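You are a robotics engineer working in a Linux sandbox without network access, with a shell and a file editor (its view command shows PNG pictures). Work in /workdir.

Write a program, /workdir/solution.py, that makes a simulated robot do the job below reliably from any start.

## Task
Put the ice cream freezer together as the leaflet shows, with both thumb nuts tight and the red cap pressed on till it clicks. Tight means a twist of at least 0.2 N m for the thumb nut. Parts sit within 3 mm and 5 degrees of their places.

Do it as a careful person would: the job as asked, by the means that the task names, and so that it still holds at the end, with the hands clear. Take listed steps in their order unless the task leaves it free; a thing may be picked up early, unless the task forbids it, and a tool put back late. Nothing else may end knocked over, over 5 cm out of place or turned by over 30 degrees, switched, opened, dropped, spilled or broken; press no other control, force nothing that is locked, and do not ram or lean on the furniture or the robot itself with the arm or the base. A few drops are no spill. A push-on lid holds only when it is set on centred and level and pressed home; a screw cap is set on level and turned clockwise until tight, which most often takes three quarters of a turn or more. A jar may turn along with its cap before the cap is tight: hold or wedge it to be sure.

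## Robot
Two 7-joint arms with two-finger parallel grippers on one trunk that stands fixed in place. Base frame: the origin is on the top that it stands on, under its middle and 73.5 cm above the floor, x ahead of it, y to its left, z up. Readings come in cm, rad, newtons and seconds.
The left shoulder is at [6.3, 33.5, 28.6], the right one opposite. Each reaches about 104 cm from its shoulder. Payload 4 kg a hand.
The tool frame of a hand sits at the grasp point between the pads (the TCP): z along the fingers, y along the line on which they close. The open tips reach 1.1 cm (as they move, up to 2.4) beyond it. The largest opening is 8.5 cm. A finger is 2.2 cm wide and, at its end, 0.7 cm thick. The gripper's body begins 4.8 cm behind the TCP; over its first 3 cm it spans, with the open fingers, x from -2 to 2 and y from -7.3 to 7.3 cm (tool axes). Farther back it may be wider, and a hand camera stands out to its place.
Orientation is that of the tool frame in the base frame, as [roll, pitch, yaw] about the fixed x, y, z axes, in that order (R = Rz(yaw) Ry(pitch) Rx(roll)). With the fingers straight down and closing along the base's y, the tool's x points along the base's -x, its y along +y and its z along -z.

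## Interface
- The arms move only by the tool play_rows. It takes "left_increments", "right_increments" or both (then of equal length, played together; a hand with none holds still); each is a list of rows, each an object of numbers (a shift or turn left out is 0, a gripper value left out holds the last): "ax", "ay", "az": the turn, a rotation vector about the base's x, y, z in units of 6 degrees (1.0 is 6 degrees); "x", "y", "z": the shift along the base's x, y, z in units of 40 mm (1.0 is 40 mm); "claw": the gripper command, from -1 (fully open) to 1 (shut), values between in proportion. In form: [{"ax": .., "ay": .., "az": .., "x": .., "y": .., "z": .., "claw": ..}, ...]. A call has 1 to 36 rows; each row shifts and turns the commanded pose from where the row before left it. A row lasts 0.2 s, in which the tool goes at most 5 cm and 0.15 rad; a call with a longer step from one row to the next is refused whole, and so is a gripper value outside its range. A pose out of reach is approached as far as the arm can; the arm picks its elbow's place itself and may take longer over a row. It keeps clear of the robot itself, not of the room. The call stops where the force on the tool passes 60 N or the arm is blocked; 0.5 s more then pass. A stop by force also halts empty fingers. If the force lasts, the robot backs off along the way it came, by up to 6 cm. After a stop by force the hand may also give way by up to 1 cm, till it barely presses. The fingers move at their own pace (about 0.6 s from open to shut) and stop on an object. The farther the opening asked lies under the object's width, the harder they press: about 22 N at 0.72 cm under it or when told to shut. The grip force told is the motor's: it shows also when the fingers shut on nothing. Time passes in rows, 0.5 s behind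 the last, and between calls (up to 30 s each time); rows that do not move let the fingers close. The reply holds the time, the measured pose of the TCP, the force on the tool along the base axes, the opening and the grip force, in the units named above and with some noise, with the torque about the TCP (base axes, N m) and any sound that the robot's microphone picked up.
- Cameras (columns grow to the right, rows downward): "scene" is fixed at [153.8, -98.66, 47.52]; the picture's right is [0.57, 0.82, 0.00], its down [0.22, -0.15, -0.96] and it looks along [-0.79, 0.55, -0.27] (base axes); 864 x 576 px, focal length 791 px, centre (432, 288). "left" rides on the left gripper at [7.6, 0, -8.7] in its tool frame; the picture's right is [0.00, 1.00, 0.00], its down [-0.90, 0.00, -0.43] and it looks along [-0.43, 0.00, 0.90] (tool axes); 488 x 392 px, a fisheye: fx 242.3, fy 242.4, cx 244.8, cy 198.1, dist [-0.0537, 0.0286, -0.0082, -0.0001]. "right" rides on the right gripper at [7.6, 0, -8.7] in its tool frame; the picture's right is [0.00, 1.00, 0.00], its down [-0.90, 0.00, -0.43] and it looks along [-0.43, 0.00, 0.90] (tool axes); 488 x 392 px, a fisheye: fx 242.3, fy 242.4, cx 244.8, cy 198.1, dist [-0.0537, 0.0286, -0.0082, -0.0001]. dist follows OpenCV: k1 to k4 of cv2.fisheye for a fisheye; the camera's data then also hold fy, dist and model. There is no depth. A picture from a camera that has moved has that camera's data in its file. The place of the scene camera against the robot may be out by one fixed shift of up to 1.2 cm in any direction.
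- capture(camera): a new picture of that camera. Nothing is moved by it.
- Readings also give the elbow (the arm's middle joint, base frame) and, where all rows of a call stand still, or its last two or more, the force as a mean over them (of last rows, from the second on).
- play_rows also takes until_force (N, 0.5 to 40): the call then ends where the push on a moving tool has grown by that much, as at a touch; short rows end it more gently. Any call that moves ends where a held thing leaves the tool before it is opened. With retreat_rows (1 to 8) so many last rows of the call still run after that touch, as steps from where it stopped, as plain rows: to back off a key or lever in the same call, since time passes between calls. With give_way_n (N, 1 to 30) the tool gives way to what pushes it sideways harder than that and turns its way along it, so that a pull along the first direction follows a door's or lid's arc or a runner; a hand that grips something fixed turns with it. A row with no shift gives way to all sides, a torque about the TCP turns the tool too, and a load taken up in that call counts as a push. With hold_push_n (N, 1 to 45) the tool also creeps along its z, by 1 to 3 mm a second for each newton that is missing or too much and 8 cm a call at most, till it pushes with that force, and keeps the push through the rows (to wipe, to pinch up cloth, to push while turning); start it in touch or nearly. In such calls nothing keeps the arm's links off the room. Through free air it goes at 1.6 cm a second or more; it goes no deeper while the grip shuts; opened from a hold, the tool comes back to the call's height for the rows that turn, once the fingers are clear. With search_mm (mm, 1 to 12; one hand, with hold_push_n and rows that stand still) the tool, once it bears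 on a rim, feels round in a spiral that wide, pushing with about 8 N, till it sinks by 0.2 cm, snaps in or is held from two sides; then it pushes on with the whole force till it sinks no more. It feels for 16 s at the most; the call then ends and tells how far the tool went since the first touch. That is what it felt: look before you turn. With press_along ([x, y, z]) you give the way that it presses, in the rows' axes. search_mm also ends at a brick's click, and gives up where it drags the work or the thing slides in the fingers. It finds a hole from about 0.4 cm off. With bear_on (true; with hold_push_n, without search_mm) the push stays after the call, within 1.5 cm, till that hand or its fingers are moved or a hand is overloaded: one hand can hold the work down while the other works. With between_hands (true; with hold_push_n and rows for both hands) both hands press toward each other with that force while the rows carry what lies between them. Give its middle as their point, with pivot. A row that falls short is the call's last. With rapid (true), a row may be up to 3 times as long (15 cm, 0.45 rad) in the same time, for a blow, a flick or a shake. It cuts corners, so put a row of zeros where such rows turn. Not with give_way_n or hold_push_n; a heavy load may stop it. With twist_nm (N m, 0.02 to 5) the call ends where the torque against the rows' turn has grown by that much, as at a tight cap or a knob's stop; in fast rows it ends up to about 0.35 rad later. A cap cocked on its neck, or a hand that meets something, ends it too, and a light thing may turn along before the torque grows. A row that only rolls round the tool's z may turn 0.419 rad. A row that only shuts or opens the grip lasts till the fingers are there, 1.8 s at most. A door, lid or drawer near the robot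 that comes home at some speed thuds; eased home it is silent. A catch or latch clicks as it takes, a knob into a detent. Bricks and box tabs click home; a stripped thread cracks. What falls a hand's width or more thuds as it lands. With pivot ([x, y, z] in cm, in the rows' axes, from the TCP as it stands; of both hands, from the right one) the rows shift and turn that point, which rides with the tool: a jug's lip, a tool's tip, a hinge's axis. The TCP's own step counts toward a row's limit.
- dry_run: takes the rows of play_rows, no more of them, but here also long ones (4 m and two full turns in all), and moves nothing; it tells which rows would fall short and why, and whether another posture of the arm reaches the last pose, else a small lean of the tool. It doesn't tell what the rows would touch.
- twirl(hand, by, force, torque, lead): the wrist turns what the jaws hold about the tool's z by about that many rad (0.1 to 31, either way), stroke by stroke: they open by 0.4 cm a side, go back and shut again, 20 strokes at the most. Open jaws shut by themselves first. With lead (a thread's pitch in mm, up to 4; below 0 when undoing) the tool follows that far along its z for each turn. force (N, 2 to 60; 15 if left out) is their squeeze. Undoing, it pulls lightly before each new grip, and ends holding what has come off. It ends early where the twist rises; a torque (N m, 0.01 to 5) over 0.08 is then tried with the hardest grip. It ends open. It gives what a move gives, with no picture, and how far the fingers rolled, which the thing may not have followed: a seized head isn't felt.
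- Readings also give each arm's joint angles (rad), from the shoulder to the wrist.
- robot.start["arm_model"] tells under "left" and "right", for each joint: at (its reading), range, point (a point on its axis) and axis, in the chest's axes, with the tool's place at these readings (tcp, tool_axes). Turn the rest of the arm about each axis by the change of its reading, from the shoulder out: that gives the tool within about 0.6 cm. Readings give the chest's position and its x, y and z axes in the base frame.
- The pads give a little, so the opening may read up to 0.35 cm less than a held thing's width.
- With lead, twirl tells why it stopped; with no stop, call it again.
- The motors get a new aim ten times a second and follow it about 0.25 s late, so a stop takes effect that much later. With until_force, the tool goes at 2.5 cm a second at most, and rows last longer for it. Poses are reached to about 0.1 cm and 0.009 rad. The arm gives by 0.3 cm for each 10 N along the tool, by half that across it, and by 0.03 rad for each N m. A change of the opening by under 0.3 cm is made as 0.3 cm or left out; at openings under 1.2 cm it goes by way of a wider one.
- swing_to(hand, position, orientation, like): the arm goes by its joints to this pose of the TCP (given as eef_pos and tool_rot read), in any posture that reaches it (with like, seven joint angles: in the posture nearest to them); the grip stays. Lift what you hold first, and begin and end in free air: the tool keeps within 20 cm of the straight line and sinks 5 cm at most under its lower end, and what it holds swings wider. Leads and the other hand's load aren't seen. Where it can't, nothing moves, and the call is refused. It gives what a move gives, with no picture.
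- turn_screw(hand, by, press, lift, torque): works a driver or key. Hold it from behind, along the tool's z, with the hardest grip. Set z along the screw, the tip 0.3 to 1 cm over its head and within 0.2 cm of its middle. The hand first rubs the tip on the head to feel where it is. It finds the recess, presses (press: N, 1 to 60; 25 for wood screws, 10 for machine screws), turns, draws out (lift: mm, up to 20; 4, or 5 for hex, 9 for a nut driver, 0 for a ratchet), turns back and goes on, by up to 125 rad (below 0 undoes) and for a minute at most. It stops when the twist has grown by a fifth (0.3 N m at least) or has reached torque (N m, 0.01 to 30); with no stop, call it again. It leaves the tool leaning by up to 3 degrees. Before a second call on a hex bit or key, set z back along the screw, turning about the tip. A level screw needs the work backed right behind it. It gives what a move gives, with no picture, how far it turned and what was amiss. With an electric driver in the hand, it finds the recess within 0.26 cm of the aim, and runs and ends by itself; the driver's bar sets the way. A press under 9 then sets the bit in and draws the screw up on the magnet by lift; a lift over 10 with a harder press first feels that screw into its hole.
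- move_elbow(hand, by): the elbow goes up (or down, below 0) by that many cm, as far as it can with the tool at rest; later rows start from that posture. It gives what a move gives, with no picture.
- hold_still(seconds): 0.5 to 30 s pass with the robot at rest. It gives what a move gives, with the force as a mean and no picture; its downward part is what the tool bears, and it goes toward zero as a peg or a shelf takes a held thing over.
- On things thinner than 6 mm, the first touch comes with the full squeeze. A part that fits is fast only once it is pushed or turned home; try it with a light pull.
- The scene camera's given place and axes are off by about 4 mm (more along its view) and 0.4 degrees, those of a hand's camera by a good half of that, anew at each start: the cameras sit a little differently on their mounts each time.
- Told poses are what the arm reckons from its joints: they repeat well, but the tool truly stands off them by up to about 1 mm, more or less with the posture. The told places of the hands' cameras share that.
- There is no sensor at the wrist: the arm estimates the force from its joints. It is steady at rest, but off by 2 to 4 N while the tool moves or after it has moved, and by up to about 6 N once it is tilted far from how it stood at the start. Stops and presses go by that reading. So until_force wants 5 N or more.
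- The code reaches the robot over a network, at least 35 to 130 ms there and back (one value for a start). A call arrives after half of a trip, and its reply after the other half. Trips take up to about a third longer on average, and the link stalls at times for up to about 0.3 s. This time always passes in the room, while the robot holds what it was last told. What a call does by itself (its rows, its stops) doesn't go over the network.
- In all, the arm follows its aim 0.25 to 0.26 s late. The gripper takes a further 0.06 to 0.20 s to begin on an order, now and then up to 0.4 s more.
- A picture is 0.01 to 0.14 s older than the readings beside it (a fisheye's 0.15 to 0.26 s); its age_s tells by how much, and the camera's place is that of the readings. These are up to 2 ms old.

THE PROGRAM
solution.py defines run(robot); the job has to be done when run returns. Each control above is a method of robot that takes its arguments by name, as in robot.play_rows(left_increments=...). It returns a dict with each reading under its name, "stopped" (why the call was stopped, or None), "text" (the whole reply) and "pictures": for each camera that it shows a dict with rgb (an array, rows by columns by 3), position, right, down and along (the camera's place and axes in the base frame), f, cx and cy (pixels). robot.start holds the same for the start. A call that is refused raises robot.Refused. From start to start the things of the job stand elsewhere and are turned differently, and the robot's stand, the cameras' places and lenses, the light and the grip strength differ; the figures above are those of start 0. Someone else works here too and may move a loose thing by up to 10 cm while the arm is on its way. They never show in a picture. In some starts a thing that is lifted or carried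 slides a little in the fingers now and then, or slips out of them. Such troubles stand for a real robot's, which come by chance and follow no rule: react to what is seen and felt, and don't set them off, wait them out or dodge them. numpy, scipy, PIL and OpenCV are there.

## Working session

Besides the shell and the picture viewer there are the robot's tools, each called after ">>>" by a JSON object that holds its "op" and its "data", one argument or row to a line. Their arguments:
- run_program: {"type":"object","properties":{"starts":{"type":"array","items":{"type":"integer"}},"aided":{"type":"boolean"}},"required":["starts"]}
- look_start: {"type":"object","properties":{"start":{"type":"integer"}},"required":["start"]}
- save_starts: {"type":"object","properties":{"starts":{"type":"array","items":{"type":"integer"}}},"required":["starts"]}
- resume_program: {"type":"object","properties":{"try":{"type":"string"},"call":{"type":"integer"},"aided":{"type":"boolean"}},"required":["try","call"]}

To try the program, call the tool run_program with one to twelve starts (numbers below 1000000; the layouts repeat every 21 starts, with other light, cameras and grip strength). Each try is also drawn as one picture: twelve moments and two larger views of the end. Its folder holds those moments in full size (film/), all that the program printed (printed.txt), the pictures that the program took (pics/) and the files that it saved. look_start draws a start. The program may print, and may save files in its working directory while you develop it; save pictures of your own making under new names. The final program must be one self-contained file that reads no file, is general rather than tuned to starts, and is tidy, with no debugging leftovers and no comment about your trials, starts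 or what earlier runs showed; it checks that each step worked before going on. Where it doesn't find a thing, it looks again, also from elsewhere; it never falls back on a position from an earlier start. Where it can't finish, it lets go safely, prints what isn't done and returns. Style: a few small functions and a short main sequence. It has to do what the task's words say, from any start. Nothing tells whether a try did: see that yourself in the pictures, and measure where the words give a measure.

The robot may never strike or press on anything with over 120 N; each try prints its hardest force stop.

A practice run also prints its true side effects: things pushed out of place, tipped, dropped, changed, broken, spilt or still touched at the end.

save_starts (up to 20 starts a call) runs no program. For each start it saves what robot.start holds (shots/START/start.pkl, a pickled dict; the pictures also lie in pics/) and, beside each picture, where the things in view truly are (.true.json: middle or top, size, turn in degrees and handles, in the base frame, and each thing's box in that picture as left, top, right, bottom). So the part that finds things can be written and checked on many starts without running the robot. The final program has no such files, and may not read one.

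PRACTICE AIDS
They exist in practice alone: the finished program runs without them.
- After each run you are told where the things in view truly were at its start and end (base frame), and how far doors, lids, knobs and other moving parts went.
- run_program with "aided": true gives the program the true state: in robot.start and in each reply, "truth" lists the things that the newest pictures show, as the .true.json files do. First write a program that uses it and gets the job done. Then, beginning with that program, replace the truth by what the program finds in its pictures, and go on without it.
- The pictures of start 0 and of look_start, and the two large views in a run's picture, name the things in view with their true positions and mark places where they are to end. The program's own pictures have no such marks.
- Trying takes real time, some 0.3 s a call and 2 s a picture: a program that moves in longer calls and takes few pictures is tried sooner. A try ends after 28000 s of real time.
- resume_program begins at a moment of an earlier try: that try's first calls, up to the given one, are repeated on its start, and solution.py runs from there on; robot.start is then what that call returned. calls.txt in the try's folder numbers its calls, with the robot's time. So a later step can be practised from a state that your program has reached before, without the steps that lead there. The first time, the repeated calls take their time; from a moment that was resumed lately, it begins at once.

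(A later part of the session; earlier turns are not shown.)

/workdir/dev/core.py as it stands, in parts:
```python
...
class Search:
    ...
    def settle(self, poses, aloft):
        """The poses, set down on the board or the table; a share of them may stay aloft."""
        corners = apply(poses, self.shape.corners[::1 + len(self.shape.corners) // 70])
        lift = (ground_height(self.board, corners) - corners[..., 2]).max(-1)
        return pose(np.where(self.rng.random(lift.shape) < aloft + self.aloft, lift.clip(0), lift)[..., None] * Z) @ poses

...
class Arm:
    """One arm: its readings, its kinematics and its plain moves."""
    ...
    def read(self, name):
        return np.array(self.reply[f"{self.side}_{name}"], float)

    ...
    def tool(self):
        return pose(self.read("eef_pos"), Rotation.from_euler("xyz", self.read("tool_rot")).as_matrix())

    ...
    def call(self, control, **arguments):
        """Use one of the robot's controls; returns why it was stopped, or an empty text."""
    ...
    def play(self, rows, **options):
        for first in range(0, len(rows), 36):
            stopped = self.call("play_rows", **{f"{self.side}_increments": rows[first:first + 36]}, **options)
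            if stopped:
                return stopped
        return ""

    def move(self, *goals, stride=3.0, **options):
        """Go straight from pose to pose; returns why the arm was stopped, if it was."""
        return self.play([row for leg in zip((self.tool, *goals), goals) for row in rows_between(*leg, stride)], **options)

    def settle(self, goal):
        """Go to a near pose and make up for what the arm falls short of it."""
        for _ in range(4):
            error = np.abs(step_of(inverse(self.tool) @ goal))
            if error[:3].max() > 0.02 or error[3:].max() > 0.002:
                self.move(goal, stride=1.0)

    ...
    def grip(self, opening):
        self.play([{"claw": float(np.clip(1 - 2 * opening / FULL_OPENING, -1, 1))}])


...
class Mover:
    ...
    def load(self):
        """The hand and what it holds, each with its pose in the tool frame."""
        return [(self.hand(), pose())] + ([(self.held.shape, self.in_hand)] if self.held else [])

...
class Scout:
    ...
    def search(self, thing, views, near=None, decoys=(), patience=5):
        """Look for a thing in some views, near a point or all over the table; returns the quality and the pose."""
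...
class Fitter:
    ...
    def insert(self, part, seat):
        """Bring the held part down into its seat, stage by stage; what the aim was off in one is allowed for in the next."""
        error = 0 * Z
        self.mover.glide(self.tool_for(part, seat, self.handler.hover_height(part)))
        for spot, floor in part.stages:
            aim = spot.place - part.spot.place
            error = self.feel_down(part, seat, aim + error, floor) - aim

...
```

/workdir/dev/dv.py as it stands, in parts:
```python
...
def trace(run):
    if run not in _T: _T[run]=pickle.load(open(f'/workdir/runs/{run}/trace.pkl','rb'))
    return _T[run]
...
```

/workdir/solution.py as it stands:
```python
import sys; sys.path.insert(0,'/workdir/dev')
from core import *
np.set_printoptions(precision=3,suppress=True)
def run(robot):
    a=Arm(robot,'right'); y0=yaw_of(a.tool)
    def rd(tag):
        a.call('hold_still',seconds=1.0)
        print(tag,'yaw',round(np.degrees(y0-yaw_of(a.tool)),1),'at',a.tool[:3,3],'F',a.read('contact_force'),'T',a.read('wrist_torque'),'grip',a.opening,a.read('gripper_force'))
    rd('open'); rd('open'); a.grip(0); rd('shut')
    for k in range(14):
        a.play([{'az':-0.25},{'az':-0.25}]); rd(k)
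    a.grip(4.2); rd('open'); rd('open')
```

```bash
cd /workdir; for r in 016 018 019 020 021; do for d in runs/${r}_*; do echo "== $d"; grep -i -E "twirl|twist|torque" $d/solution.py | cut -c1-200 | head -5; grep -i -E "rolled|twist|thumb nut \[[0-9. ,-]*, 18" $d/printed.txt | cut -c1-190 | tail -14; done; done 2>/dev/null | head -100
```

```text
== runs/016_start30
            r=b.up(robot.twirl(hand=h,by=3.0,force=15,torque=0.3,lead=1.5)); say(b,r); tell(b,'nut','tub'); look(b,h,'twirl')
     > heard: thud | fingers rolled: 2.967 | strokes: 2 | stopped: the grip shut on nothing pos [ 60.84 -17.3   21.24] F [-2.1, 0.4, -1.3] T [0.1, -0.3, 0.05] w 0.0 18.2 t 245.7
     > fingers rolled: 0.0 | strokes: 0 | stopped: the jaws are shut, and hold nothing pos [ 60.84 -17.3   21.24] F [-2.2, 0.4, -1.3] T [0.09, -0.3, 0.05] w 0.0 18.4 t 249.0
     > fingers rolled: 0.0 | strokes: 0 | stopped: the jaws are shut, and hold nothing pos [ 60.84 -17.3   21.24] F [-2.2, 0.3, -1.3] T [0.1, -0.3, 0.05] w 0.0 18.5 t 252.3
     > fingers rolled: 0.0 | strokes: 0 | stopped: the jaws are shut, and hold nothing pos [ 60.84 -17.3   21.24] F [-2.1, 0.4, -1.3] T [0.09, -0.29, 0.04] w 0.0 18.4 t 255.6
     > fingers rolled: 0.0 | strokes: 0 | stopped: the jaws are shut, and hold nothing pos [ 60.84 -17.3   21.24] F [-2.2, 0.4, -1.3] T [0.1, -0.3, 0.04] w 0.0 18.8 t 258.9
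     > fingers rolled: 0.0 | strokes: 0 | stopped: the jaws are shut, and hold nothing pos [ 60.84 -17.3   21.24] F [-2.2, 0.3, -1.3] T [0.1, -0.3, 0.05] w 0.0 18.7 t 262.1
     > fingers rolled: 0.0 | strokes: 0 | stopped: the jaws are shut, and hold nothing pos [ 60.84 -17.3   21.24] F [-2.1, 0.3, -1.3] T [0.1, -0.29, 0.05] w 0.0 18.6 t 265.4
     > fingers rolled: 0.0 | strokes: 0 | stopped: the jaws are shut, and hold nothing pos [ 60.84 -17.3   21.24] F [-2.1, 0.3, -1.3] T [0.11, -0.28, 0.05] w 0.0 18.2 t 268.8
== runs/018_start30
            r=b.up(robot.twirl(hand=h,by=3.0,force=15,torque=0.3,lead=1.5)); say(b,r); tell(b,'nut','tub'); look(b,h,'twirl')
     > fingers rolled: 3.002 | strokes: 3 pos [ 60.74 -17.42  20.48] F [-1.9, 0.9, -2.3] T [-0.04, -0.34, 0.06] w 4.19 0.1 t 402.7
   truth thumb nut [60.8, -17.5, 18.4] -131.0 0 [17.7, 19.2]
     > fingers rolled: 3.002 | strokes: 3 pos [ 60.8  -17.54  20.46] F [-2.0, -0.2, -0.8] T [0.13, -0.33, -0.02] w 4.19 0.0 t 421.9
   truth thumb nut [60.8, -17.5, 18.4] 56.0 0 [17.6, 19.1]
     > fingers rolled: 3.002 | strokes: 2 pos [ 60.8  -17.53  20.44] F [-1.0, 1.7, -2.4] T [-0.26, -0.11, 0.0] w 4.24 0.1 t 440.3
   truth thumb nut [60.9, -17.5, 18.3] -116.0 0 [17.6, 19.1]
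     > fingers rolled: 3.002 | strokes: 3 pos [ 60.83 -17.52  20.39] F [-1.3, -0.1, -2.9] T [0.09, -0.31, 0.01] w 3.92 0.0 t 465.8
   truth thumb nut [60.9, -17.5, 18.2] 71.0 0 [17.5, 19.0]
     > fingers rolled: 3.002 | strokes: 3 pos [ 60.86 -17.51  20.3 ] F [-0.8, -0.2, -1.0] T [0.08, -0.18, -0.12] w 3.92 0.1 t 491.6
   truth thumb nut [60.9, -17.6, 18.2] -100.0 0 [17.4, 18.9]
     > fingers rolled: 2.496 | strokes: 4 | stopped: the twist at the wrist rose to the torque asked for pos [ 60.9  -17.57  20.28] F [0.7, 0.0, -3.1] T [0.11, -0.07, -0.01] w 3.92 0.0 t 524
   truth thumb nut [60.8, -17.8, 18.1] 137.0 0 [17.4, 18.9]
     > fingers rolled: 0.017 | strokes: 2 | stopped: the twist at the wrist rose to the torque asked for pos [ 60.98 -17.66  20.23] F [-0.3, 1.4, -2.8] T [-0.16, -0.05, -0.11] w 3.92 0.0 t 5
   truth thumb nut [60.7, -18.0, 18.1] 134.0 0 [17.4, 18.9]
== runs/019_start30
            print('TURN',round(np.degrees(vr(b.pose(h)[1]@down(np.pi).T))[2],1),b.st[h+'_wrist_torque'],b.st[h+'_contact_force'],t['centre'],t['yaw'],n['yaw'],n['yaw']-t['yaw'],b.st[h+'_grip_width'],[
== runs/020_start30
            print('TURN',round(np.degrees(b.q(h)[6]),1),b.st[h+'_wrist_torque'],b.st[h+'_contact_force'],t['centre'],t['yaw'],n['yaw'],n['yaw']-t['yaw'],b.st[h+'_grip_width'],[l for l in r['text'].spl
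== runs/021_start30
            print('TURN',file=open('t.txt','a'),*(round(np.degrees(b.q(h)[6]),1),b.st[h+'_wrist_torque'],b.st[h+'_contact_force'],t['centre'],t['yaw'],n['yaw'],n['yaw']-t['yaw'],b.st[h+'_grip_width'],
```

```bash
cd /workdir; cat runs/021_start30/solution.py | cut -c1-220; cat runs/021_start30/t.txt | cut -c1-150; cat runs/020_start30/printed.txt | grep TURN | cut -c1-150 | tail -20
```

```text
import sys; sys.path.insert(0,'/workdir/dev')
from lib0 import *
def run(robot):
    b=Bot(robot); h='right'
    b.up(robot.hold_still(seconds=0.5)); print(b.q(h))
    try:
        b.play(h,b.rows(np.zeros(3),np.array([0,0,2.0-b.q(h)[6]]),turn=0.4)); print(b.q(h))
        b.grip(h,0)
        for i in range(26):
            st=15 if i<6 else 3
            r=b.play(h,b.rows(np.zeros(3),np.radians([0,0,-st]),turn=0.1)+[{'x':0.}]*3)
            t=now(b,'tub'); n=now(b,'nut',1)
            print('TURN',file=open('t.txt','a'),*(round(np.degrees(b.q(h)[6]),1),b.st[h+'_wrist_torque'],b.st[h+'_contact_force'],t['centre'],t['yaw'],n['yaw'],n['yaw']-t['yaw'],b.st[h+'_grip_width'],[l for l in r['text'
            if t['yaw']<-15: break
    except Exception as e: print(repr(e))
    b.save()
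TURN 54.7 [0.1, -0.09, 0.02] [1.7, -1.8, -0.5] [51.0, -17.4, 10.0] -1.0 -116.0 -115.0 2.72 []
TURN 41.5 [0.1, -0.39, 0.06] [0.5, -0.9, -0.3] [51.0, -17.4, 10.0] -1.0 -131.0 -130.0 2.72 []
TURN 27.7 [0.02, -0.39, 0.0] [1.0, -1.3, -1.1] [51.0, -17.4, 10.0] -1.0 -156.0 -155.0 2.59 []
TURN 14.5 [0.1, -0.16, 0.01] [2.7, -1.3, -3.7] [50.9, -17.4, 10.0] -1.0 -170.0 -169.0 2.59 []
TURN 1.2 [0.12, -0.19, -0.09] [-1.8, -0.3, -0.7] [50.9, -17.4, 10.0] -1.0 175.0 176.0 2.59 []
TURN -12.5 [0.04, -0.2, -0.07] [-1.3, 0.0, -1.2] [50.9, -17.4, 10.0] -1.0 160.0 161.0 2.59 []
TURN -15.1 [0.08, -0.18, -0.04] [-1.5, -0.4, -1.3] [50.9, -17.4, 10.0] -1.0 157.0 158.0 2.59 []
TURN -18.0 [0.15, -0.15, 0.07] [-1.2, -0.2, -1.9] [50.9, -17.4, 10.0] -1.0 154.0 155.0 2.59 []
TURN -20.5 [0.2, -0.31, -0.02] [-1.5, -0.5, -2.9] [50.9, -17.4, 10.0] -1.0 151.0 152.0 2.56 []
TURN -22.8 [-0.03, -0.52, 0.02] [-2.4, 0.7, -1.6] [50.9, -17.4, 10.0] -1.0 148.0 149.0 2.59 []
TURN -25.6 [-0.13, -0.42, 0.07] [-2.4, 1.3, -1.7] [50.9, -17.4, 10.0] -1.0 145.0 146.0 2.59 []
TURN -28.1 [-0.16, -0.52, 0.12] [-1.7, 1.1, -2.1] [50.9, -17.4, 10.0] -1.0 143.0 144.0 2.59 []
TURN -30.7 [-0.14, -0.06, 0.11] [-0.9, -1.9, -0.3] [50.9, -17.4, 10.0] -1.0 141.0 142.0 2.59 []
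TURN -33.2 [-0.29, -0.19, 0.27] [0.9, -0.9, -1.1] [50.9, -17.4, 10.0] -1.0 139.0 140.0 2.64 []
TURN -36.5 [0.1, -0.33, 0.17] [-0.1, -2.4, -2.3] [50.9, -17.4, 10.0] -1.0 138.0 139.0 2.69 []
TURN -39.5 [-0.26, -0.07, 0.14] [-0.4, -2.6, -1.1] [50.9, -17.4, 10.0] -1.0 138.0 139.0 2.69 []
TURN -42.0 [-0.09, -0.14, 0.15] [-0.8, -2.4, -1.2] [50.9, -17.4, 10.0] -1.0 138.0 139.0 2.72 []
TURN -44.5 [-0.1, -0.1, 0.11] [-2.3, -1.2, -1.1] [50.9, -17.4, 10.0] -1.0 138.0 139.0 2.75 []
TURN -47.3 [-0.05, -0.01, 0.11] [0.2, -0.9, -0.4] [50.9, -17.4, 10.0] -1.0 137.0 138.0 2.75 []
TURN -49.8 [0.04, -0.1, 0.16] [-0.3, 0.0, -0.7] [50.9, -17.4, 10.0] -1.0 137.0 138.0 2.8 []
TURN -52.7 [-0.16, -0.35, 0.2] [-1.6, 1.0, -0.2] [50.9, -17.4, 10.0] -1.0 137.0 138.0 2.8 []
TURN -55.3 [0.06, -0.21, 0.19] [-1.4, -0.1, 0.4] [50.9, -17.4, 10.0] -1.0 137.0 138.0 2.8 []
TURN -57.9 [0.19, -0.05, 0.15] [-0.2, -0.4, -0.7] [50.9, -17.4, 10.0] -1.0 137.0 138.0 2.75 []
TURN -60.7 [0.31, -0.11, 0.05] [-0.4, -0.5, -2.0] [50.9, -17.4, 10.0] -1.0 137.0 138.0 2.75 []
TURN -63.4 [0.29, -0.09, 0.03] [-0.1, 0.2, -1.8] [50.9, -17.4, 10.0] -1.0 137.0 138.0 2.72 []
TURN -66.0 [0.19, -0.11, -0.09] [-1.2, -0.6, -2.6] [50.9, -17.4, 10.0] -1.0 137.0 138.0 2.69 []
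TURN -175.5 [-0.35, -0.1, -0.04] [4.3, 4.1, 3.9] [49.6, -18.1, 10.0] -7.0 -119.0 -112.0 2.59 []
TURN -175.2 [-0.35, -0.18, -0.07] [3.7, 4.1, 3.7] [49.5, -18.1, 10.0] -7.0 -119.0 -112.0 2.59 []
TURN -175.5 [-0.25, -0.16, 0.0] [4.4, 3.9, 4.8] [49.5, -18.1, 10.0] -7.0 -120.0 -113.0 2.59 []
TURN -175.3 [-0.19, -0.14, 0.01] [4.4, 3.5, 4.3] [49.4, -18.1, 10.0] -7.0 -120.0 -113.0 2.59 []
TURN -175.5 [-0.14, -0.11, -0.01] [4.4, 3.1, 4.1] [49.4, -18.1, 10.0] -7.0 -120.0 -113.0 2.59 []
TURN -175.5 [-0.14, -0.1, 0.0] [4.5, 3.1, 4.1] [49.4, -18.1, 10.0] -7.0 -120.0 -113.0 2.59 []
TURN -175.5 [-0.14, -0.1, 0.01] [4.4, 3.1, 4.2] [49.4, -18.1, 10.0] -7.0 -120.0 -113.0 2.59 []
TURN -175.5 [-0.14, -0.12, 0.01] [4.3, 3.0, 4.3] [49.4, -18.1, 10.0] -7.0 -120.0 -113.0 2.59 []
TURN -175.5 [-0.16, -0.11, 0.01] [4.3, 3.1, 4.3] [49.4, -18.1, 10.0] -7.0 -120.0 -113.0 2.59 []
TURN -175.5 [-0.15, -0.1, 0.01] [4.4, 3.1, 4.2] [49.4, -18.1, 10.0] -7.0 -120.0 -113.0 2.59 []
TURN -175.5 [-0.15, -0.11, 0.01] [4.3, 3.1, 4.2] [49.4, -18.1, 10.0] -7.0 -120.0 -113.0 2.59 []
TURN -175.5 [-0.14, -0.1, 0.01] [4.3, 3.0, 4.2] [49.4, -18.1, 10.0] -7.0 -120.0 -113.0 2.59 []
TURN -175.5 [-0.16, -0.11, 0.01] [4.2, 3.0, 4.2] [49.4, -18.1, 10.0] -7.0 -120.0 -113.0 2.59 []
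TURN -175.5 [-0.15, -0.1, 0.01] [4.3, 3.0, 4.2] [49.4, -18.1, 10.0] -7.0 -120.0 -113.0 2.59 []
TURN -175.5 [-0.16, -0.11, 0.01] [4.2, 3.0, 4.3] [49.4, -18.1, 10.0] -7.0 -120.0 -113.0 2.59 []
TURN -175.5 [-0.15, -0.11, 0.0] [4.1, 3.0, 4.2] [49.4, -18.1, 10.0] -7.0 -120.0 -113.0 2.59 []
TURN -175.5 [-0.14, -0.11, 0.0] [4.1, 2.9, 4.2] [49.4, -18.1, 10.0] -7.0 -120.0 -113.0 2.59 []
TURN -175.5 [-0.16, -0.11, 0.0] [4.2, 3.0, 4.3] [49.4, -18.1, 10.0] -7.0 -120.0 -113.0 2.59 []
TURN -175.5 [-0.15, -0.12, 0.0] [4.1, 3.0, 4.2] [49.4, -18.1, 10.0] -7.0 -120.0 -113.0 2.59 []
TURN -175.5 [-0.15, -0.12, 0.01] [4.1, 2.9, 4.2] [49.4, -18.1, 10.0] -7.0 -120.0 -113.0 2.59 []
```

```bash
cd /workdir; cat > dev/twist.py <<'E'
from core import *
np.set_printoptions(precision=2,suppress=True)
def rel(robot,a):
    tr=robot.capture(camera='right')['truth']
    n=min((t for t in tr if 'nut' in t['name']),key=lambda t:np.linalg.norm(t['centre']-a.tool[:3,3])); b=next(t for t in tr if 'tub' in t['name'])
    return n['yaw'],b['yaw']
def sweep(robot,a,n,deg,look=False):
    out=[]
    for k in range(n):
        a.play([{'az':-deg/6}]+[{'az':0.}]*4)
        out.append([a.read('joint angles')[6],a.read('wrist_torque')[2],a.opening,*(rel(robot,a) if look else (0,0))])
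    return np.array(out)
def curve(robot,n=45,deg=2):
    a=Arm(robot,'right'); T=a.tool; bases=[]
    for _ in range(2):
        bases.append(sweep(robot,a,n,deg)); a.move(T); a.settle(T)
    print('start',rel(robot,a)); a.grip(0); print('grip',a.opening,a.read('gripper_force'))
    s=sweep(robot,a,n,deg,True)
    for k in range(n): print(k,bases[0][k,:2],bases[1][k,1],s[k,:3],'nut',(s[k,3]-s[k,4])%360,'tub',s[k,4])
    a.grip(4.2)
E
cat > solution.py <<'E'
import sys; sys.path.insert(0,'/workdir/dev')
import twist
def run(robot): twist.curve(robot)
E
```

```text
(no output)
```

>>> {"op": "resume_program", "data": {
  "try": "039_start68",
  "call": 339,
  "aided": true
}}

```text
start 68: the program ran to its end; ended at 1135 s after 193 calls; force stops 0; side effects: none; picture: runs/048_start68/film.png
truly, at the start (base frame, cm): pine freezer tub middle [64.0, -11.6, 10.0], turned 5.0 degrees; cream can middle [38.9, -20.6, 7.3], turned 154.0 degrees; dasher middle [26.8, -8.1, 10.3], turned 150.0 degrees; can lid middle [16.4, -23.5, 2.4], turned 180.0 degrees; top bridge middle [73.3, -25.3, 2.3], turned -2.0 degrees; freezer crank middle [81.7, -36.3, 4.1], turned -91.0 degrees; thumb nut middle [62.5, -39.5, 1.3], turned -111.0 degrees; thumb nut middle [56.9, -33.5, 2.0], turned 165.0 degrees; crank cap middle [41.9, -29.1, 2.1], turned -20.0 degrees; leaflet middle [66.5, 15.5, 13.3], turned -16.0 degrees; blue pastry board middle [49.6, -21.0, 0.6], turned -2.0 degrees; mill crank middle [43.0, 45.9, 39.7], turned to 0.0 degrees (shut 0.0, open 360.0)
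truly, at the end (base frame, cm): pine freezer tub middle [64.3, -13.7, 10.0], turned -8.0 degrees; cream can middle [64.4, -13.7, 8.7], turned 73.0 degrees; dasher middle [64.4, -13.6, 12.1], turned 173.0 degrees; can lid middle [64.5, -13.6, 15.2], turned 107.0 degrees; top bridge middle [64.4, -13.6, 17.5], turned -8.0 degrees; freezer crank middle [81.7, -36.3, 4.1], turned -92.0 degrees; thumb nut middle [62.5, -39.5, 1.3], turned -111.0 degrees; thumb nut middle [54.5, -12.3, 18.1], turned 149.0 degrees; crank cap middle [41.9, -29.1, 2.1], turned -20.0 degrees; blue pastry board middle [49.6, -21.0, 0.6], turned -2.0 degrees; mill crank middle [43.0, 45.9, 39.7], turned to 0.0 degrees (shut 0.0, open 360.0); leaflet middle [66.5, 15.5, 13.3], turned -16.0 degrees; green cutting board middle [51.0, -11.5, -14.5], turned 0.0 degrees; hand coffee mill middle [43.0, 52.0, 26.5], turned -90.0 degrees; grounds drawer middle [40.7, 52.0, 19.8], slid to -0.0 (shut 0.0, open 8.0)
truly, parts that move: mill crank turns from 0 (shut) to 360 (open) degrees: 0 at the start, 0 to 0 on the way, 0 at the end; grounds drawer slides from 0 (shut) to 80 (open) mm: -0 at the start, -0 to -0 on the way, -0 at the end
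-1.81  0.24  2.69] nut 171.0 tub 4.0
4 [-1.97 -0.05] 0.07 [-1.83  0.27  2.69] nut 169.0 tub 4.0
5 [-2.   -0.03] 0.2 [-1.86  0.22  2.69] nut 167.0 tub 4.0
6 [-2.03 -0.03] 0.17 [-1.89  0.31  2.69] nut 167.0 tub 3.0
7 [-2.07  0.  ] 0.13 [-1.92  0.33  2.69] nut 165.0 tub 3.0
8 [-2.1   0.06] 0.19 [-1.95  0.44  2.69] nut 164.0 tub 3.0
9 [-2.12  0.04] 0.13 [-1.98  0.3   2.73] nut 165.0 tub 2.0
10 [-2.16  0.03] 0.05 [-2.    0.32  2.73] nut 164.0 tub 2.0
11 [-2.19  0.06] 0.12 [-2.04  0.42  2.77] nut 164.0 tub 2.0
12 [-2.22  0.09] 0.05 [-2.07  0.2   2.77] nut 164.0 tub 2.0
13 [-2.25  0.05] 0.11 [-2.1   0.35  2.77] nut 163.0 tub 2.0
14 [-2.28  0.11] 0.09 [-2.13  0.25  2.77] nut 163.0 tub 2.0
15 [-2.31  0.09] 0.07 [-2.16  0.37  2.81] nut 162.0 tub 2.0
16 [-2.34  0.07] 0.09 [-2.2   0.21  2.81] nut 162.0 tub 2.0
17 [-2.37  0.07] 0.13 [-2.23  0.2   2.81] nut 162.0 tub 2.0
18 [-2.4   0.06] 0.16 [-2.26  0.18  2.81] nut 163.0 tub 1.0
19 [-2.44  0.04] 0.12 [-2.29  0.18  2.81] nut 162.0 tub 2.0
20 [-2.46 -0.03] 0.05 [-2.32  0.16  2.77] nut 162.0 tub 2.0
21 [-2.49 -0.01] 0.12 [-2.36  0.11  2.77] nut 162.0 tub 2.0
22 [-2.52  0.  ] 0.09 [-2.39  0.02  2.77] nut 162.0 tub 2.0
23 [-2.56  0.08] 0.14 [-2.42  0.05  2.73] nut 162.0 tub 2.0
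24 [-2.59  0.03] 0.14 [-2.45  0.02  2.73] nut 162.0 tub 2.0
25 [-2.62  0.06] 0.14 [-2.48 -0.03  2.69] nut 162.0 tub 2.0
26 [-2.65  0.05] 0.15 [-2.51 -0.05  2.65] nut 162.0 tub 2.0
27 [-2.69  0.04] 0.13 [-2.54 -0.05  2.61] nut 163.0 tub 2.0
28 [-2.71  0.07] 0.14 [-2.57  0.35  2.61] nut 163.0 tub 2.0
29 [-2.74  0.09] 0.16 [-2.6   0.2   2.61] nut 163.0 tub 1.0
30 [-2.78  0.03] 0.08 [-2.63  0.48  2.61] nut 162.0 tub 0.0
31 [-2.81  0.09] 0.01 [-2.66  0.27  2.61] nut 162.0 tub -1.0
32 [-2.84  0.05] 0.04 [-2.69  0.23  2.61] nut 161.0 tub -2.0
33 [-2.87  0.01] 0.08 [-2.72  0.25  2.61] nut 160.0 tub -3.0
34 [-2.9   0.01] 0.01 [-2.75  0.29  2.65] nut 160.0 tub -4.0
35 [-2.93  0.05] 0.09 [-2.78  0.35  2.65] nut 159.0 tub -5.0
36 [-2.96  0.09] 0.15 [-2.81  0.27  2.65] nut 159.0 tub -6.0
37 [-2.98  0.06] 0.13 [-2.85  0.19  2.69] nut 159.0 tub -7.0
38 [-2.99  0.01] 0.17 [-2.88  0.27  2.69] nut 159.0 tub -8.0
39 [-3.  0.] 0.12 [-2.91  0.34  2.69] nut 158.0 tub -8.0
40 [-3.01  0.06] 0.14 [-2.94  0.28  2.73] nut 158.0 tub -8.0
41 [-3.02  0.03] 0.19 [-2.97  0.28  2.73] nut 158.0 tub -8.0
42 [-3.04  0.09] 0.16 [-3.    0.36  2.77] nut 157.0 tub -8.0
43 [-3.07  0.08] 0.14 [-3.03  0.25  2.77] nut 157.0 tub -8.0
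44 [-3.06  0.07] 0.09 [-3.05  0.21  2.77] nut 157.0 tub -8.0
```

```bash
cd /workdir; cat >> dev/twist.py <<'E'
def static(robot,n=22,deg=4):
    a=Arm(robot,'right')
    def tz():
        a.call('hold_still',seconds=0.5); return a.read('wrist_torque')[2]
    for k in range(n):
        a.grip(0); g=tz(); a.play([{'az':-deg/6}]+[{'az':0.}]); first=a.read('wrist_torque')[2]; s=tz(); w=a.opening; F=a.read('contact_force'); a.grip(4.0); o=tz(); F=F-a.read('contact_force'); r=rel(robot,a)
        print(k,f'shut {g:.2f} turned {first:.2f} {s:.2f} open {o:.2f} twist {s-o:.2f} w {w} nut {(r[0]-r[1])%360} tub {r[1]} F',F.round(1))
E
cat > solution.py <<'E'
import sys; sys.path.insert(0,'/workdir/dev')
import twist
def run(robot): twist.static(robot)
E
```

```text
(no output)
```

>>> {"op": "resume_program", "data": {
  "try": "039_start68",
  "call": 339,
  "aided": true
}}

```text
start 68: the program ran to its end; ended at 1044 s after 154 calls; force stops 0; side effects: none; picture: runs/049_start68/film.png
truly, at the start (base frame, cm): pine freezer tub middle [64.0, -11.6, 10.0], turned 5.0 degrees; cream can middle [38.9, -20.6, 7.3], turned 154.0 degrees; dasher middle [26.8, -8.1, 10.3], turned 150.0 degrees; can lid middle [16.4, -23.5, 2.4], turned 180.0 degrees; top bridge middle [73.3, -25.3, 2.3], turned -2.0 degrees; freezer crank middle [81.7, -36.3, 4.1], turned -91.0 degrees; thumb nut middle [62.5, -39.5, 1.3], turned -111.0 degrees; thumb nut middle [56.9, -33.5, 2.0], turned 165.0 degrees; crank cap middle [41.9, -29.1, 2.1], turned -20.0 degrees; leaflet middle [66.5, 15.5, 13.3], turned -16.0 degrees; blue pastry board middle [49.6, -21.0, 0.6], turned -2.0 degrees; mill crank middle [43.0, 45.9, 39.7], turned to 0.0 degrees (shut 0.0, open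 360.0)
truly, at the end (base frame, cm): pine freezer tub middle [64.5, -13.3, 10.0], turned -6.0 degrees; cream can middle [64.6, -13.4, 8.7], turned 75.0 degrees; dasher middle [64.6, -13.3, 12.1], turned 175.0 degrees; can lid middle [64.6, -13.3, 15.2], turned 109.0 degrees; top bridge middle [64.6, -13.2, 17.5], turned -6.0 degrees; freezer crank middle [81.7, -36.3, 4.1], turned -92.0 degrees; thumb nut middle [62.5, -39.5, 1.3], turned -111.0 degrees; thumb nut middle [54.7, -12.2, 18.1], turned 153.0 degrees; crank cap middle [41.9, -29.1, 2.1], turned -20.0 degrees; blue pastry board middle [49.6, -21.0, 0.6], turned -2.0 degrees; mill crank middle [43.0, 45.9, 39.7], turned to 0.0 degrees (shut 0.0, open 360.0); leaflet middle [66.5, 15.5, 13.3], turned -16.0 degrees; green cutting board middle [51.0, -11.5, -14.5], turned 0.0 degrees; hand coffee mill middle [43.0, 52.0, 26.5], turned -90.0 degrees; grounds drawer middle [40.7, 52.0, 19.8], slid to -0.0 (shut 0.0, open 8.0)
truly, parts that move: mill crank turns from 0 (shut) to 360 (open) degrees: 0 at the start, 0 to 0 on the way, 0 at the end; grounds drawer slides from 0 (shut) to 80 (open) mm: -0 at the start, -0 to -0 on the way, -0 at the end
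0 shut 0.14 turned 0.19 0.11 open 0.03 twist 0.08 w 2.69 nut 175.0 tub 4.0 F [-0.3 -0.4 -0.3]
1 shut 0.07 turned 0.25 0.15 open 0.03 twist 0.12 w 2.69 nut 171.0 tub 4.0 F [-0.1  0.6  0.4]
2 shut 0.10 turned 0.36 0.18 open 0.02 twist 0.16 w 2.69 nut 167.0 tub 4.0 F [-1.2  0.8 -0.7]
3 shut 0.18 turned 0.46 0.39 open 0.07 twist 0.32 w 2.69 nut 165.0 tub 3.0 F [-6.   3.2  1. ]
4 shut 0.26 turned 0.31 0.13 open 0.04 twist 0.09 w 2.69 nut 164.0 tub 2.0 F [ 0.  3. -2.]
5 shut 0.24 turned 0.45 0.26 open 0.12 twist 0.14 w 2.73 nut 164.0 tub 1.0 F [-0.8  3.1  0.9]
6 shut 0.09 turned 0.32 0.14 open 0.07 twist 0.07 w 2.77 nut 164.0 tub 0.0 F [-2.9  0.   0.1]
7 shut 0.10 turned 0.39 0.21 open 0.07 twist 0.14 w 2.77 nut 163.0 tub 0.0 F [-1.9  1.   0.5]
8 shut 0.17 turned 0.24 0.29 open 0.10 twist 0.19 w 2.81 nut 163.0 tub 0.0 F [-2.7  0.4 -1.7]
9 shut 0.06 turned 0.28 0.09 open 0.06 twist 0.03 w 2.81 nut 163.0 tub 0.0 F [-2.5  1.   3. ]
10 shut 0.10 turned 0.21 0.13 open 0.05 twist 0.08 w 2.77 nut 164.0 tub 0.0 F [-3.3  1.3  0.3]
11 shut 0.05 turned 0.15 0.16 open 0.07 twist 0.09 w 2.73 nut 164.0 tub 0.0 F [-3.3  0.8 -0.1]
12 shut 0.08 turned 0.06 -0.12 open 0.11 twist -0.23 w 2.69 nut 164.0 tub 0.0 F [-0.1  1.1 -0.6]
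13 shut -0.15 turned 0.01 -0.06 open 0.08 twist -0.14 w 2.61 nut 164.0 tub 1.0 F [1.2 0.3 0. ]
14 shut -0.17 turned 0.38 0.19 open 0.04 twist 0.15 w 2.61 nut 164.0 tub 0.0 F [2.1 2.8 3.8]
15 shut 0.28 turned 0.29 0.33 open 0.01 twist 0.32 w 2.61 nut 162.0 tub -1.0 F [ 0.   2.3 -0.2]
16 shut 0.16 turned 0.42 0.21 open 0.07 twist 0.14 w 2.61 nut 161.0 tub -3.0 F [ 1.5  2.7 -1. ]
17 shut 0.35 turned 0.57 0.46 open 0.13 twist 0.33 w 2.65 nut 161.0 tub -5.0 F [0.7 3.2 1.3]
18 shut 0.31 turned 0.39 0.28 open 0.07 twist 0.21 w 2.69 nut 160.0 tub -6.0 F [1.9 4.2 3.9]
19 shut 0.04 turned 0.38 0.34 open 0.05 twist 0.29 w 2.73 nut 159.0 tub -6.0 F [-1.3  2.   1.8]
20 shut 0.24 turned 0.38 0.35 open 0.13 twist 0.22 w 2.77 nut 160.0 tub -7.0 F [-2.7  0.5  0.5]
21 shut 0.19 turned 0.33 0.26 open 0.07 twist 0.19 w 2.77 nut 159.0 tub -6.0 F [-1.8  0.4  0.9]
```

```bash
cd /workdir; cat >> dev/twist.py <<'E'
def slope(robot,by,n=20,deg=2.5):
    a=Arm(robot,'right'); print(a.call('twirl',hand='right',by=by,torque=0.07,lead=1.25),rel(robot,a))
    def tz(m):
        out=[]
        for _ in range(m): a.call('hold_still',seconds=0.5); out.append(a.read('wrist_torque')[2])
        return np.array(out)
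    for k in range(n):
        a.grip(0); a.play([{'az':-deg/6}]); first=a.read('wrist_torque')[2]; s=tz(6); w=a.opening; a.grip(4.0); o=tz(3); r=rel(robot,a)
        print(k,f'{first-o.mean():.2f}',s-o.mean(),o,f'w {w} nut {(r[0]-r[1])%360} tub {r[1]}')
E
cat > solution.py <<'E'
import sys; sys.path.insert(0,'/workdir/dev')
import twist
def run(robot): twist.slope(robot,8.3)
E
```

```text
(no output)
```

>>> {"op": "resume_program", "data": {
  "try": "039_start68",
  "call": 338,
  "aided": true
}}

```text
start 68: the program ran to its end; ended at 1145 s after 262 calls; force stops 0; side effects: none; picture: runs/050_start68/film.png
truly, at the start (base frame, cm): pine freezer tub middle [64.0, -11.6, 10.0], turned 5.0 degrees; cream can middle [38.9, -20.6, 7.3], turned 154.0 degrees; dasher middle [26.8, -8.1, 10.3], turned 150.0 degrees; can lid middle [16.4, -23.5, 2.4], turned 180.0 degrees; top bridge middle [73.3, -25.3, 2.3], turned -2.0 degrees; freezer crank middle [81.7, -36.3, 4.1], turned -91.0 degrees; thumb nut middle [62.5, -39.5, 1.3], turned -111.0 degrees; thumb nut middle [56.9, -33.5, 2.0], turned 165.0 degrees; crank cap middle [41.9, -29.1, 2.1], turned -20.0 degrees; leaflet middle [66.5, 15.5, 13.3], turned -16.0 degrees; blue pastry board middle [49.6, -21.0, 0.6], turned -2.0 degrees; mill crank middle [43.0, 45.9, 39.7], turned to 0.0 degrees (shut 0.0, open 360.0)
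truly, at the end (base frame, cm): pine freezer tub middle [63.8, -11.6, 10.0], turned 4.0 degrees; cream can middle [63.9, -11.6, 8.7], turned 85.0 degrees; dasher middle [63.8, -11.6, 12.1], turned -176.0 degrees; can lid middle [63.9, -11.5, 15.2], turned 118.0 degrees; top bridge middle [63.8, -11.5, 17.5], turned 4.0 degrees; freezer crank middle [81.7, -36.3, 4.1], turned -91.0 degrees; thumb nut middle [62.5, -39.5, 1.3], turned -111.0 degrees; thumb nut middle [53.9, -12.2, 18.1], turned -176.0 degrees; crank cap middle [41.9, -29.1, 2.1], turned -20.0 degrees; blue pastry board middle [49.6, -21.0, 0.6], turned -2.0 degrees; mill crank middle [43.0, 45.9, 39.7], turned to 0.0 degrees (shut 0.0, open 360.0); leaflet middle [66.5, 15.5, 13.3], turned -16.0 degrees; green cutting board middle [51.0, -11.5, -14.5], turned 0.0 degrees; hand coffee mill middle [43.0, 52.0, 26.5], turned -90.0 degrees
truly, parts that move: mill crank turns from 0 (shut) to 360 (open) degrees: 0 at the start, 0 to 0 on the way, 0 at the end; grounds drawer slides from 0 (shut) to 80 (open) mm: -0 at the start, -0 to -0 on the way, -0 at the end
 (-126.0, 4.0)
0 -0.02 [-0.03 -0.03 -0.03 -0.03 -0.02 -0.03] [0.12 0.1  0.1 ] w 2.81 nut 227.0 tub 4.0
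1 0.04 [0.03 0.02 0.03 0.02 0.02 0.01] [0.08 0.09 0.09] w 2.81 nut 224.0 tub 4.0
2 0.02 [ 0.   -0.02 -0.03  0.01  0.01  0.  ] [0.04 0.04 0.03] w 2.81 nut 222.0 tub 4.0
3 0.02 [ 0.02  0.03  0.01  0.01 -0.   -0.  ] [0.06 0.06 0.07] w 2.81 nut 220.0 tub 4.0
4 0.01 [-0.01 -0.01  0.01  0.02 -0.01  0.01] [0.09 0.09 0.09] w 2.81 nut 218.0 tub 4.0
5 0.02 [0.01 0.   0.   0.   0.01 0.  ] [0.11 0.11 0.11] w 2.81 nut 215.0 tub 4.0
6 0.02 [0.03 0.01 0.01 0.01 0.03 0.02] [0.13 0.14 0.12] w 2.81 nut 213.0 tub 4.0
7 0.02 [ 0.01  0.    0.    0.    0.   -0.01] [0.13 0.11 0.12] w 2.81 nut 210.0 tub 4.0
8 0.01 [ 0.   -0.01 -0.01  0.    0.    0.  ] [0.08 0.07 0.08] w 2.81 nut 208.0 tub 4.0
9 0.01 [0.03 0.02 0.02 0.02 0.01 0.01] [0.08 0.08 0.08] w 2.81 nut 205.0 tub 4.0
10 0.04 [0.01 0.   0.01 0.   0.   0.  ] [0.03 0.03 0.02] w 2.81 nut 202.0 tub 4.0
11 0.03 [-0.   -0.   -0.   -0.    0.01 -0.  ] [-0.02 -0.03 -0.03] w 2.81 nut 200.0 tub 4.0
12 -0.01 [ 0.01 -0.01 -0.01 -0.02 -0.01 -0.02] [0.01 0.03 0.02] w 2.81 nut 198.0 tub 4.0
13 0.01 [0.   0.01 0.01 0.01 0.   0.  ] [-0.02 -0.02 -0.02] w 2.81 nut 195.0 tub 4.0
14 -0.03 [ 0.01  0.05  0.05  0.03  0.01 -0.  ] [0.   0.01 0.  ] w 2.81 nut 193.0 tub 4.0
15 0.03 [ 0.02  0.02  0.01  0.03 -0.    0.01] [0.11 0.12 0.11] w 2.81 nut 190.0 tub 4.0
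16 0.05 [0.05 0.04 0.02 0.02 0.02 0.02] [0.06 0.06 0.06] w 2.81 nut 188.0 tub 4.0
17 0.06 [0.04 0.04 0.04 0.04 0.04 0.02] [0.07 0.08 0.07] w 2.81 nut 185.0 tub 4.0
18 0.09 [0.04 0.03 0.03 0.03 0.02 0.03] [0.06 0.06 0.07] w 2.81 nut 183.0 tub 4.0
19 0.01 [0.04 0.04 0.05 0.05 0.04 0.04] [0.03 0.03 0.03] w 2.81 nut 180.0 tub 4.0
```

```bash
cd /workdir; cat >> dev/twist.py <<'E'
def slope2(robot,pre,n=26,deg=1.5):
    a=Arm(robot,'right'); a.play([{'az':pre/36}]*6)
    def tz(m):
        out=[]
        for _ in range(m): a.call('hold_still',seconds=0.5); out.append(a.read('wrist_torque')[2])
        return np.array(out)
    for k in range(n):
        a.grip(0); a.play([{'az':-deg/6}]); first=a.read('wrist_torque')[2]; s=tz(8); w=a.opening; a.grip(4.0); o=tz(3); r=rel(robot,a)
        print(k,f'{first-o.mean():.2f}',(100*(s-o.mean())).round().astype(int),f'w {w} nut {(r[0]-r[1])%360} tub {r[1]}')
E
cat > solution.py <<'E'
import sys; sys.path.insert(0,'/workdir/dev')
import twist
def run(robot): twist.slope2(robot,22.5)
E
tail -1 runs/050_start68/calls.txt
```

```text
600 1145.3 s capture
```

>>> {"op": "resume_program", "data": {
  "try": "050_start68",
  "call": 600,
  "aided": true
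}}

```text
start 68: the program ran to its end; ended at 1530 s after 391 calls; force stops 0; side effects: none; picture: runs/051_start68/film.png
truly, at the start (base frame, cm): pine freezer tub middle [64.0, -11.6, 10.0], turned 5.0 degrees; cream can middle [38.9, -20.6, 7.3], turned 154.0 degrees; dasher middle [26.8, -8.1, 10.3], turned 150.0 degrees; can lid middle [16.4, -23.5, 2.4], turned 180.0 degrees; top bridge middle [73.3, -25.3, 2.3], turned -2.0 degrees; freezer crank middle [81.7, -36.3, 4.1], turned -91.0 degrees; thumb nut middle [62.5, -39.5, 1.3], turned -111.0 degrees; thumb nut middle [56.9, -33.5, 2.0], turned 165.0 degrees; crank cap middle [41.9, -29.1, 2.1], turned -20.0 degrees; leaflet middle [66.5, 15.5, 13.3], turned -16.0 degrees; blue pastry board middle [49.6, -21.0, 0.6], turned -2.0 degrees; mill crank middle [43.0, 45.9, 39.7], turned to 0.0 degrees (shut 0.0, open 360.0)
truly, at the end (base frame, cm): pine freezer tub middle [63.8, -13.4, 10.0], turned -7.0 degrees; cream can middle [63.9, -13.4, 8.7], turned 74.0 degrees; dasher middle [63.8, -13.4, 12.1], turned 174.0 degrees; can lid middle [63.9, -13.4, 15.2], turned 108.0 degrees; top bridge middle [63.8, -13.3, 17.5], turned -7.0 degrees; freezer crank middle [81.7, -36.4, 4.1], turned -92.0 degrees; thumb nut middle [62.5, -39.5, 1.3], turned -111.0 degrees; thumb nut middle [54.0, -12.2, 18.1], turned 146.0 degrees; crank cap middle [41.9, -29.2, 2.1], turned -20.0 degrees; blue pastry board middle [49.7, -21.0, 0.6], turned -2.0 degrees; mill crank middle [43.0, 45.9, 39.7], turned to 0.0 degrees (shut 0.0, open 360.0); leaflet middle [66.5, 15.5, 13.3], turned -16.0 degrees; green cutting board middle [51.0, -11.5, -14.5], turned 0.0 degrees; hand coffee mill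 middle [43.0, 52.0, 26.5], turned -90.0 degrees; grounds drawer middle [40.7, 52.0, 19.8], slid to -0.0 (shut 0.0, open 8.0)
truly, parts that move: mill crank turns from 0 (shut) to 360 (open) degrees: 0 at the start, 0 to 0 on the way, 0 at the end; grounds drawer slides from 0 (shut) to 80 (open) mm: -0 at the start, -0 to -0 on the way, -0 at the end
0 0.07 [1 1 2 1 1 0 2 3] w 2.61 nut 178.0 tub 4.0
1 0.12 [8 9 5 5 8 8 8 7] w 2.61 nut 176.0 tub 4.0
2 0.16 [ 9  8 10 10  4 11  4  8] w 2.61 nut 175.0 tub 4.0
3 0.07 [11  8 -6 -2 -5 -8 11 13] w 2.61 nut 173.0 tub 4.0
4 0.22 [ 22  -6   1  11 -12  17  -6  20] w 2.61 nut 171.0 tub 4.0
5 0.18 [14 21  7 -4 16 13 18 18] w 2.61 nut 170.0 tub 4.0
6 0.11 [ 9  1  3  0 -5 20  2 -6] w 2.61 nut 168.0 tub 4.0
7 0.25 [30 12  5 24 22  0 18 17] w 2.61 nut 167.0 tub 4.0
8 0.21 [ 4 11 20 18  5 19  0  3] w 2.61 nut 166.0 tub 3.0
9 0.38 [28 19  3 18  0 20 15 -5] w 2.61 nut 165.0 tub 3.0
10 0.44 [15 23 16  3 29  9  1  9] w 2.61 nut 165.0 tub 2.0
11 0.33 [25 19 40  9 10 32 26 -1] w 2.61 nut 164.0 tub 2.0
12 0.41 [11 24 33  2 22 13 24  4] w 2.61 nut 162.0 tub 2.0
13 0.23 [ 0  7 31 11 34 19 16  7] w 2.61 nut 162.0 tub 1.0
14 0.03 [ 18   7   5  15  14   2  28 -14] w 2.61 nut 162.0 tub 0.0
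15 0.47 [23 24  5 25 13 36  9 40] w 2.61 nut 160.0 tub 0.0
16 0.41 [23 14  6 11 14 15 17 20] w 2.61 nut 159.0 tub -1.0
17 0.11 [ 5 31 42 41 12  5 24 35] w 2.61 nut 159.0 tub -2.0
18 0.20 [10 15 19  1 23 -1  0 23] w 2.61 nut 159.0 tub -3.0
19 0.08 [10 25 12  2 18  1 32 -2] w 2.61 nut 157.0 tub -3.0
20 0.27 [14  2 -2 15  5 -7  8 26] w 2.61 nut 157.0 tub -4.0
21 0.43 [16 10  9 10 13 39 39 26] w 2.61 nut 156.0 tub -5.0
22 0.29 [19 22 24 35 10 21 39 27] w 2.61 nut 155.0 tub -5.0
23 0.44 [41 20 38 24 40 20 37 39] w 2.61 nut 155.0 tub -6.0
24 0.31 [17 32 36 36 13 13 36 11] w 2.65 nut 155.0 tub -7.0
25 0.22 [ 2  3 18 22 12 18  1 22] w 2.65 nut 153.0 tub -7.0
```

```bash
cd /workdir; cat > dev/nuts.py <<'E'
import glob,re,pickle,sys,numpy as np
for d in sorted(glob.glob('/workdir/runs/'+sys.argv[1])):
    try: L=open(d+'/log.txt').read().splitlines(); tr=pickle.load(open(d+'/trace.pkl','rb'))
    except Exception: continue
    out=[]
    for j,l in enumerate(L):
        if '> tighten' not in l: continue
        n0=int(re.search(r'#(\d+)',l)[1]); tw=[]
        for m in L[j+1:]:
            if 'twirl' in m: tw.append((int(re.search(r'#(\d+)',m)[1]),float(re.search(r'rolled: ([-\d.]+)',m)[1]),re.search(r'strokes: (\d+)',m)[1],'rose' in m))
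            if '> fit' in m or '> tighten' in m: break
        if not tw: continue
        before=[e for e in tr if e['n']<=n0][-1]; after=[e for e in tr if e['n']>tw[-1][0]]
        if not after: continue
        name='first thumb nut' if 'first' in l else 'second thumb nut'
        def rel(e):
            p=e['things'][name][:3,3]; n=min((t for t in e['truth'] if 'nut' in t['name']),key=lambda t:np.linalg.norm(t['centre']-p)); b=next(t for t in e['truth'] if 'tub' in t['name']); return n['yaw']-b['yaw'],b['yaw']
        try: a,b=rel(before),rel(after[0])
        except Exception: continue
        k=next((i for i,t in enumerate(tw) if t[3]),len(tw)-1)
        out.append(f"{(a[0]-b[0])%360:3.0f} end {b[0]%360:3.0f} tub {(b[1]-a[1]+180)%360-180:3.0f} run {np.degrees(sum(t[1] for t in tw[:k+1]))%360:3.0f} "+','.join(f"{t[1]:.2f}/{t[2]}{'*'*t[3]}" for t in tw[k+1:]))
    print(d[-11:].replace('_start','_'),' | '.join(f'{o:52s}' for o in out))
E
python dev/nuts.py '03[58]_*'
```

```text
035_42  16 end 347 tub   0 run 320 0.40/1,0.02/2*           |  15 end 207 tub  -1 run  12 0.14/2*                 
035_43  20 end  23 tub  -1 run  10 0.23/2*                  |   0 end 195 tub   0 run   0                          |  15 end 180 tub  -1 run  11 0.40/1,0.02/2*          
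035_44  17 end 349 tub   0 run 360 0.14/2*                  |  15 end 102 tub   0 run   2 0.14/2*                 
035_45 
035_46  15 end 256 tub   0 run  11 0.14/2*                  |  23 end 163 tub  -4 run 345 0.14/2*                 
035_48  18 end  53 tub  -3 run 321 0.40/1,0.14/2*           |  20 end 205 tub  -1 run 311 0.40/1,0.10/2*          
035_49  16 end 147 tub   0 run 351 0.40/1,0.02/2*           |  16 end  75 tub  -2 run 350 0.40/1,0.02/2*          
035_50  17 end  35 tub   0 run 360 0.14/2*                  |  15 end 174 tub  -1 run  11 0.40/1,0.02/2*          
035_51  15 end 170 tub   0 run 360 0.14/2*                  |  17 end 176 tub  -1 run  11 0.40/1,0.02/2*          
035_52 117 end 302 tub  -2 run  44 0.40/1,0.40/1,0.40/1     | 253 end  49 tub   0 run 231 0.14/2*                  |  17 end 350 tub   0 run 359 0.14/2*                 
035_53  16 end 290 tub   0 run 328 0.02/2*                  |  14 end  99 tub  -1 run   2 0.14/2*                 
035_54  13 end 148 tub  -1 run 335 0.40/1,0.02/2*           |  20 end  57 tub   0 run 341 0.40/1,0.02/2*          
038_42  13 end 195 tub  -1 run 345 0.40/1,0.02/2*           |  16 end 301 tub   0 run  11 0.14/2*                 
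038_45  17 end  55 tub   1 run   1 0.40/1,0.02/2*           |  14 end 246 tub  -2 run   1 0.40/1,0.02/2*           |   5 end 241 tub  -1 run   0 0.40/2,0.16/2*          
038_46  19 end 242 tub  -2 run 320 0.02/2*                  |  19 end 103 tub  -1 run   1 0.40/1,0.02/2*          
038_48  14 end  61 tub   0 run 321 0.40/1,0.02/2*           |  18 end 192 tub   0 run 349 0.14/2*                 
038_55  22 end  60 tub  -2 run 345 0.23/2*                  |   9 end   8 tub  -1 run 331 0.40/1,0.02/2*          
038_56  29 end 284 tub  -1 run 336 0.40/1,0.02/2*           |  17 end   9 tub   0 run 348 0.14/2*                  |   2 end   7 tub   0 run   2 0.02/2*                 
038_57  18 end 324 tub   0 run 322 0.40/1,0.02/2*           |  17 end 245 tub  -2 run 346 0.40/1,0.14/2*          
038_58  20 end 275 tub  -1 run 348 0.14/2*                  |  16 end 163 tub   0 run 341 0.40/1,0.04/2*          
038_59  16 end  16 tub   0 run 345 0.40/1,0.02/2*           |  18 end 222 tub  -1 run 360 0.14/2*                 
038_60  14 end 244 tub   0 run 320 0.14/2*                  |  20 end 112 tub  -2 run 345 0.40/1,0.02/2*          
038_62  17 end 101 tub  -1 run 321 0.40/1,0.02/2*           |  20 end  11 tub  -1 run 345 0.40/1,0.14/2*          
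038_65  17 end   5 tub  -1 run 320 0.40/1,0.02/2*           |  16 end 238 tub  -1 run 344 0.40/1,0.02/2*          
```

```bash
cd /workdir; cat >> dev/twist.py <<'E'
def passes(robot,plan):
    a=Arm(robot,'right'); print('start',rel(robot,a),a.read('joint angles')[6])
    for kind,*p in plan:
        if kind=='back':
            a.grip(4.2); d=np.degrees(p[0]-a.read('joint angles')[6]); n=int(abs(d)/15)+1; a.play([{'az':d/n/6}]*n); a.grip(0); note=f"q7 {a.read('joint angles')[6]}"
        if kind=='roll':
            a.play([{'az':-p[1]/6}]*int(p[0]/p[1])); note=a.read('wrist_torque')[2]
        if kind=='twirl':
            note=a.call('twirl',hand='right',by=p[0],torque=p[1],force=p[2])+str([l for l in a.reply['text'].splitlines() if l.startswith(('fingers','strokes'))])
        r=rel(robot,a); print(kind,p,note,f"w {a.opening} {a.read('gripper_force')} nut {(r[0]-r[1])%360} tub {r[1]}",a.sounds)
    a.grip(4.2)
E
cat > solution.py <<'E'
import sys; sys.path.insert(0,'/workdir/dev')
import twist
def run(robot): twist.passes(robot,[('back',2.0)]+[('roll',45,1.5)]*4+[('back',2.0)]+[('roll',45,5)]*4+[('twirl',1.5,0.4,40)]*2)
E
grep -n twirl runs/038_start42/calls.txt | head -6
```

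```text
364:364 848.6 s twirl
365:365 916.3 s twirl
366:366 969.6 s twirl
367:367 975.7 s twirl
368:368 987.5 s twirl
442:442 1195.2 s twirl
```

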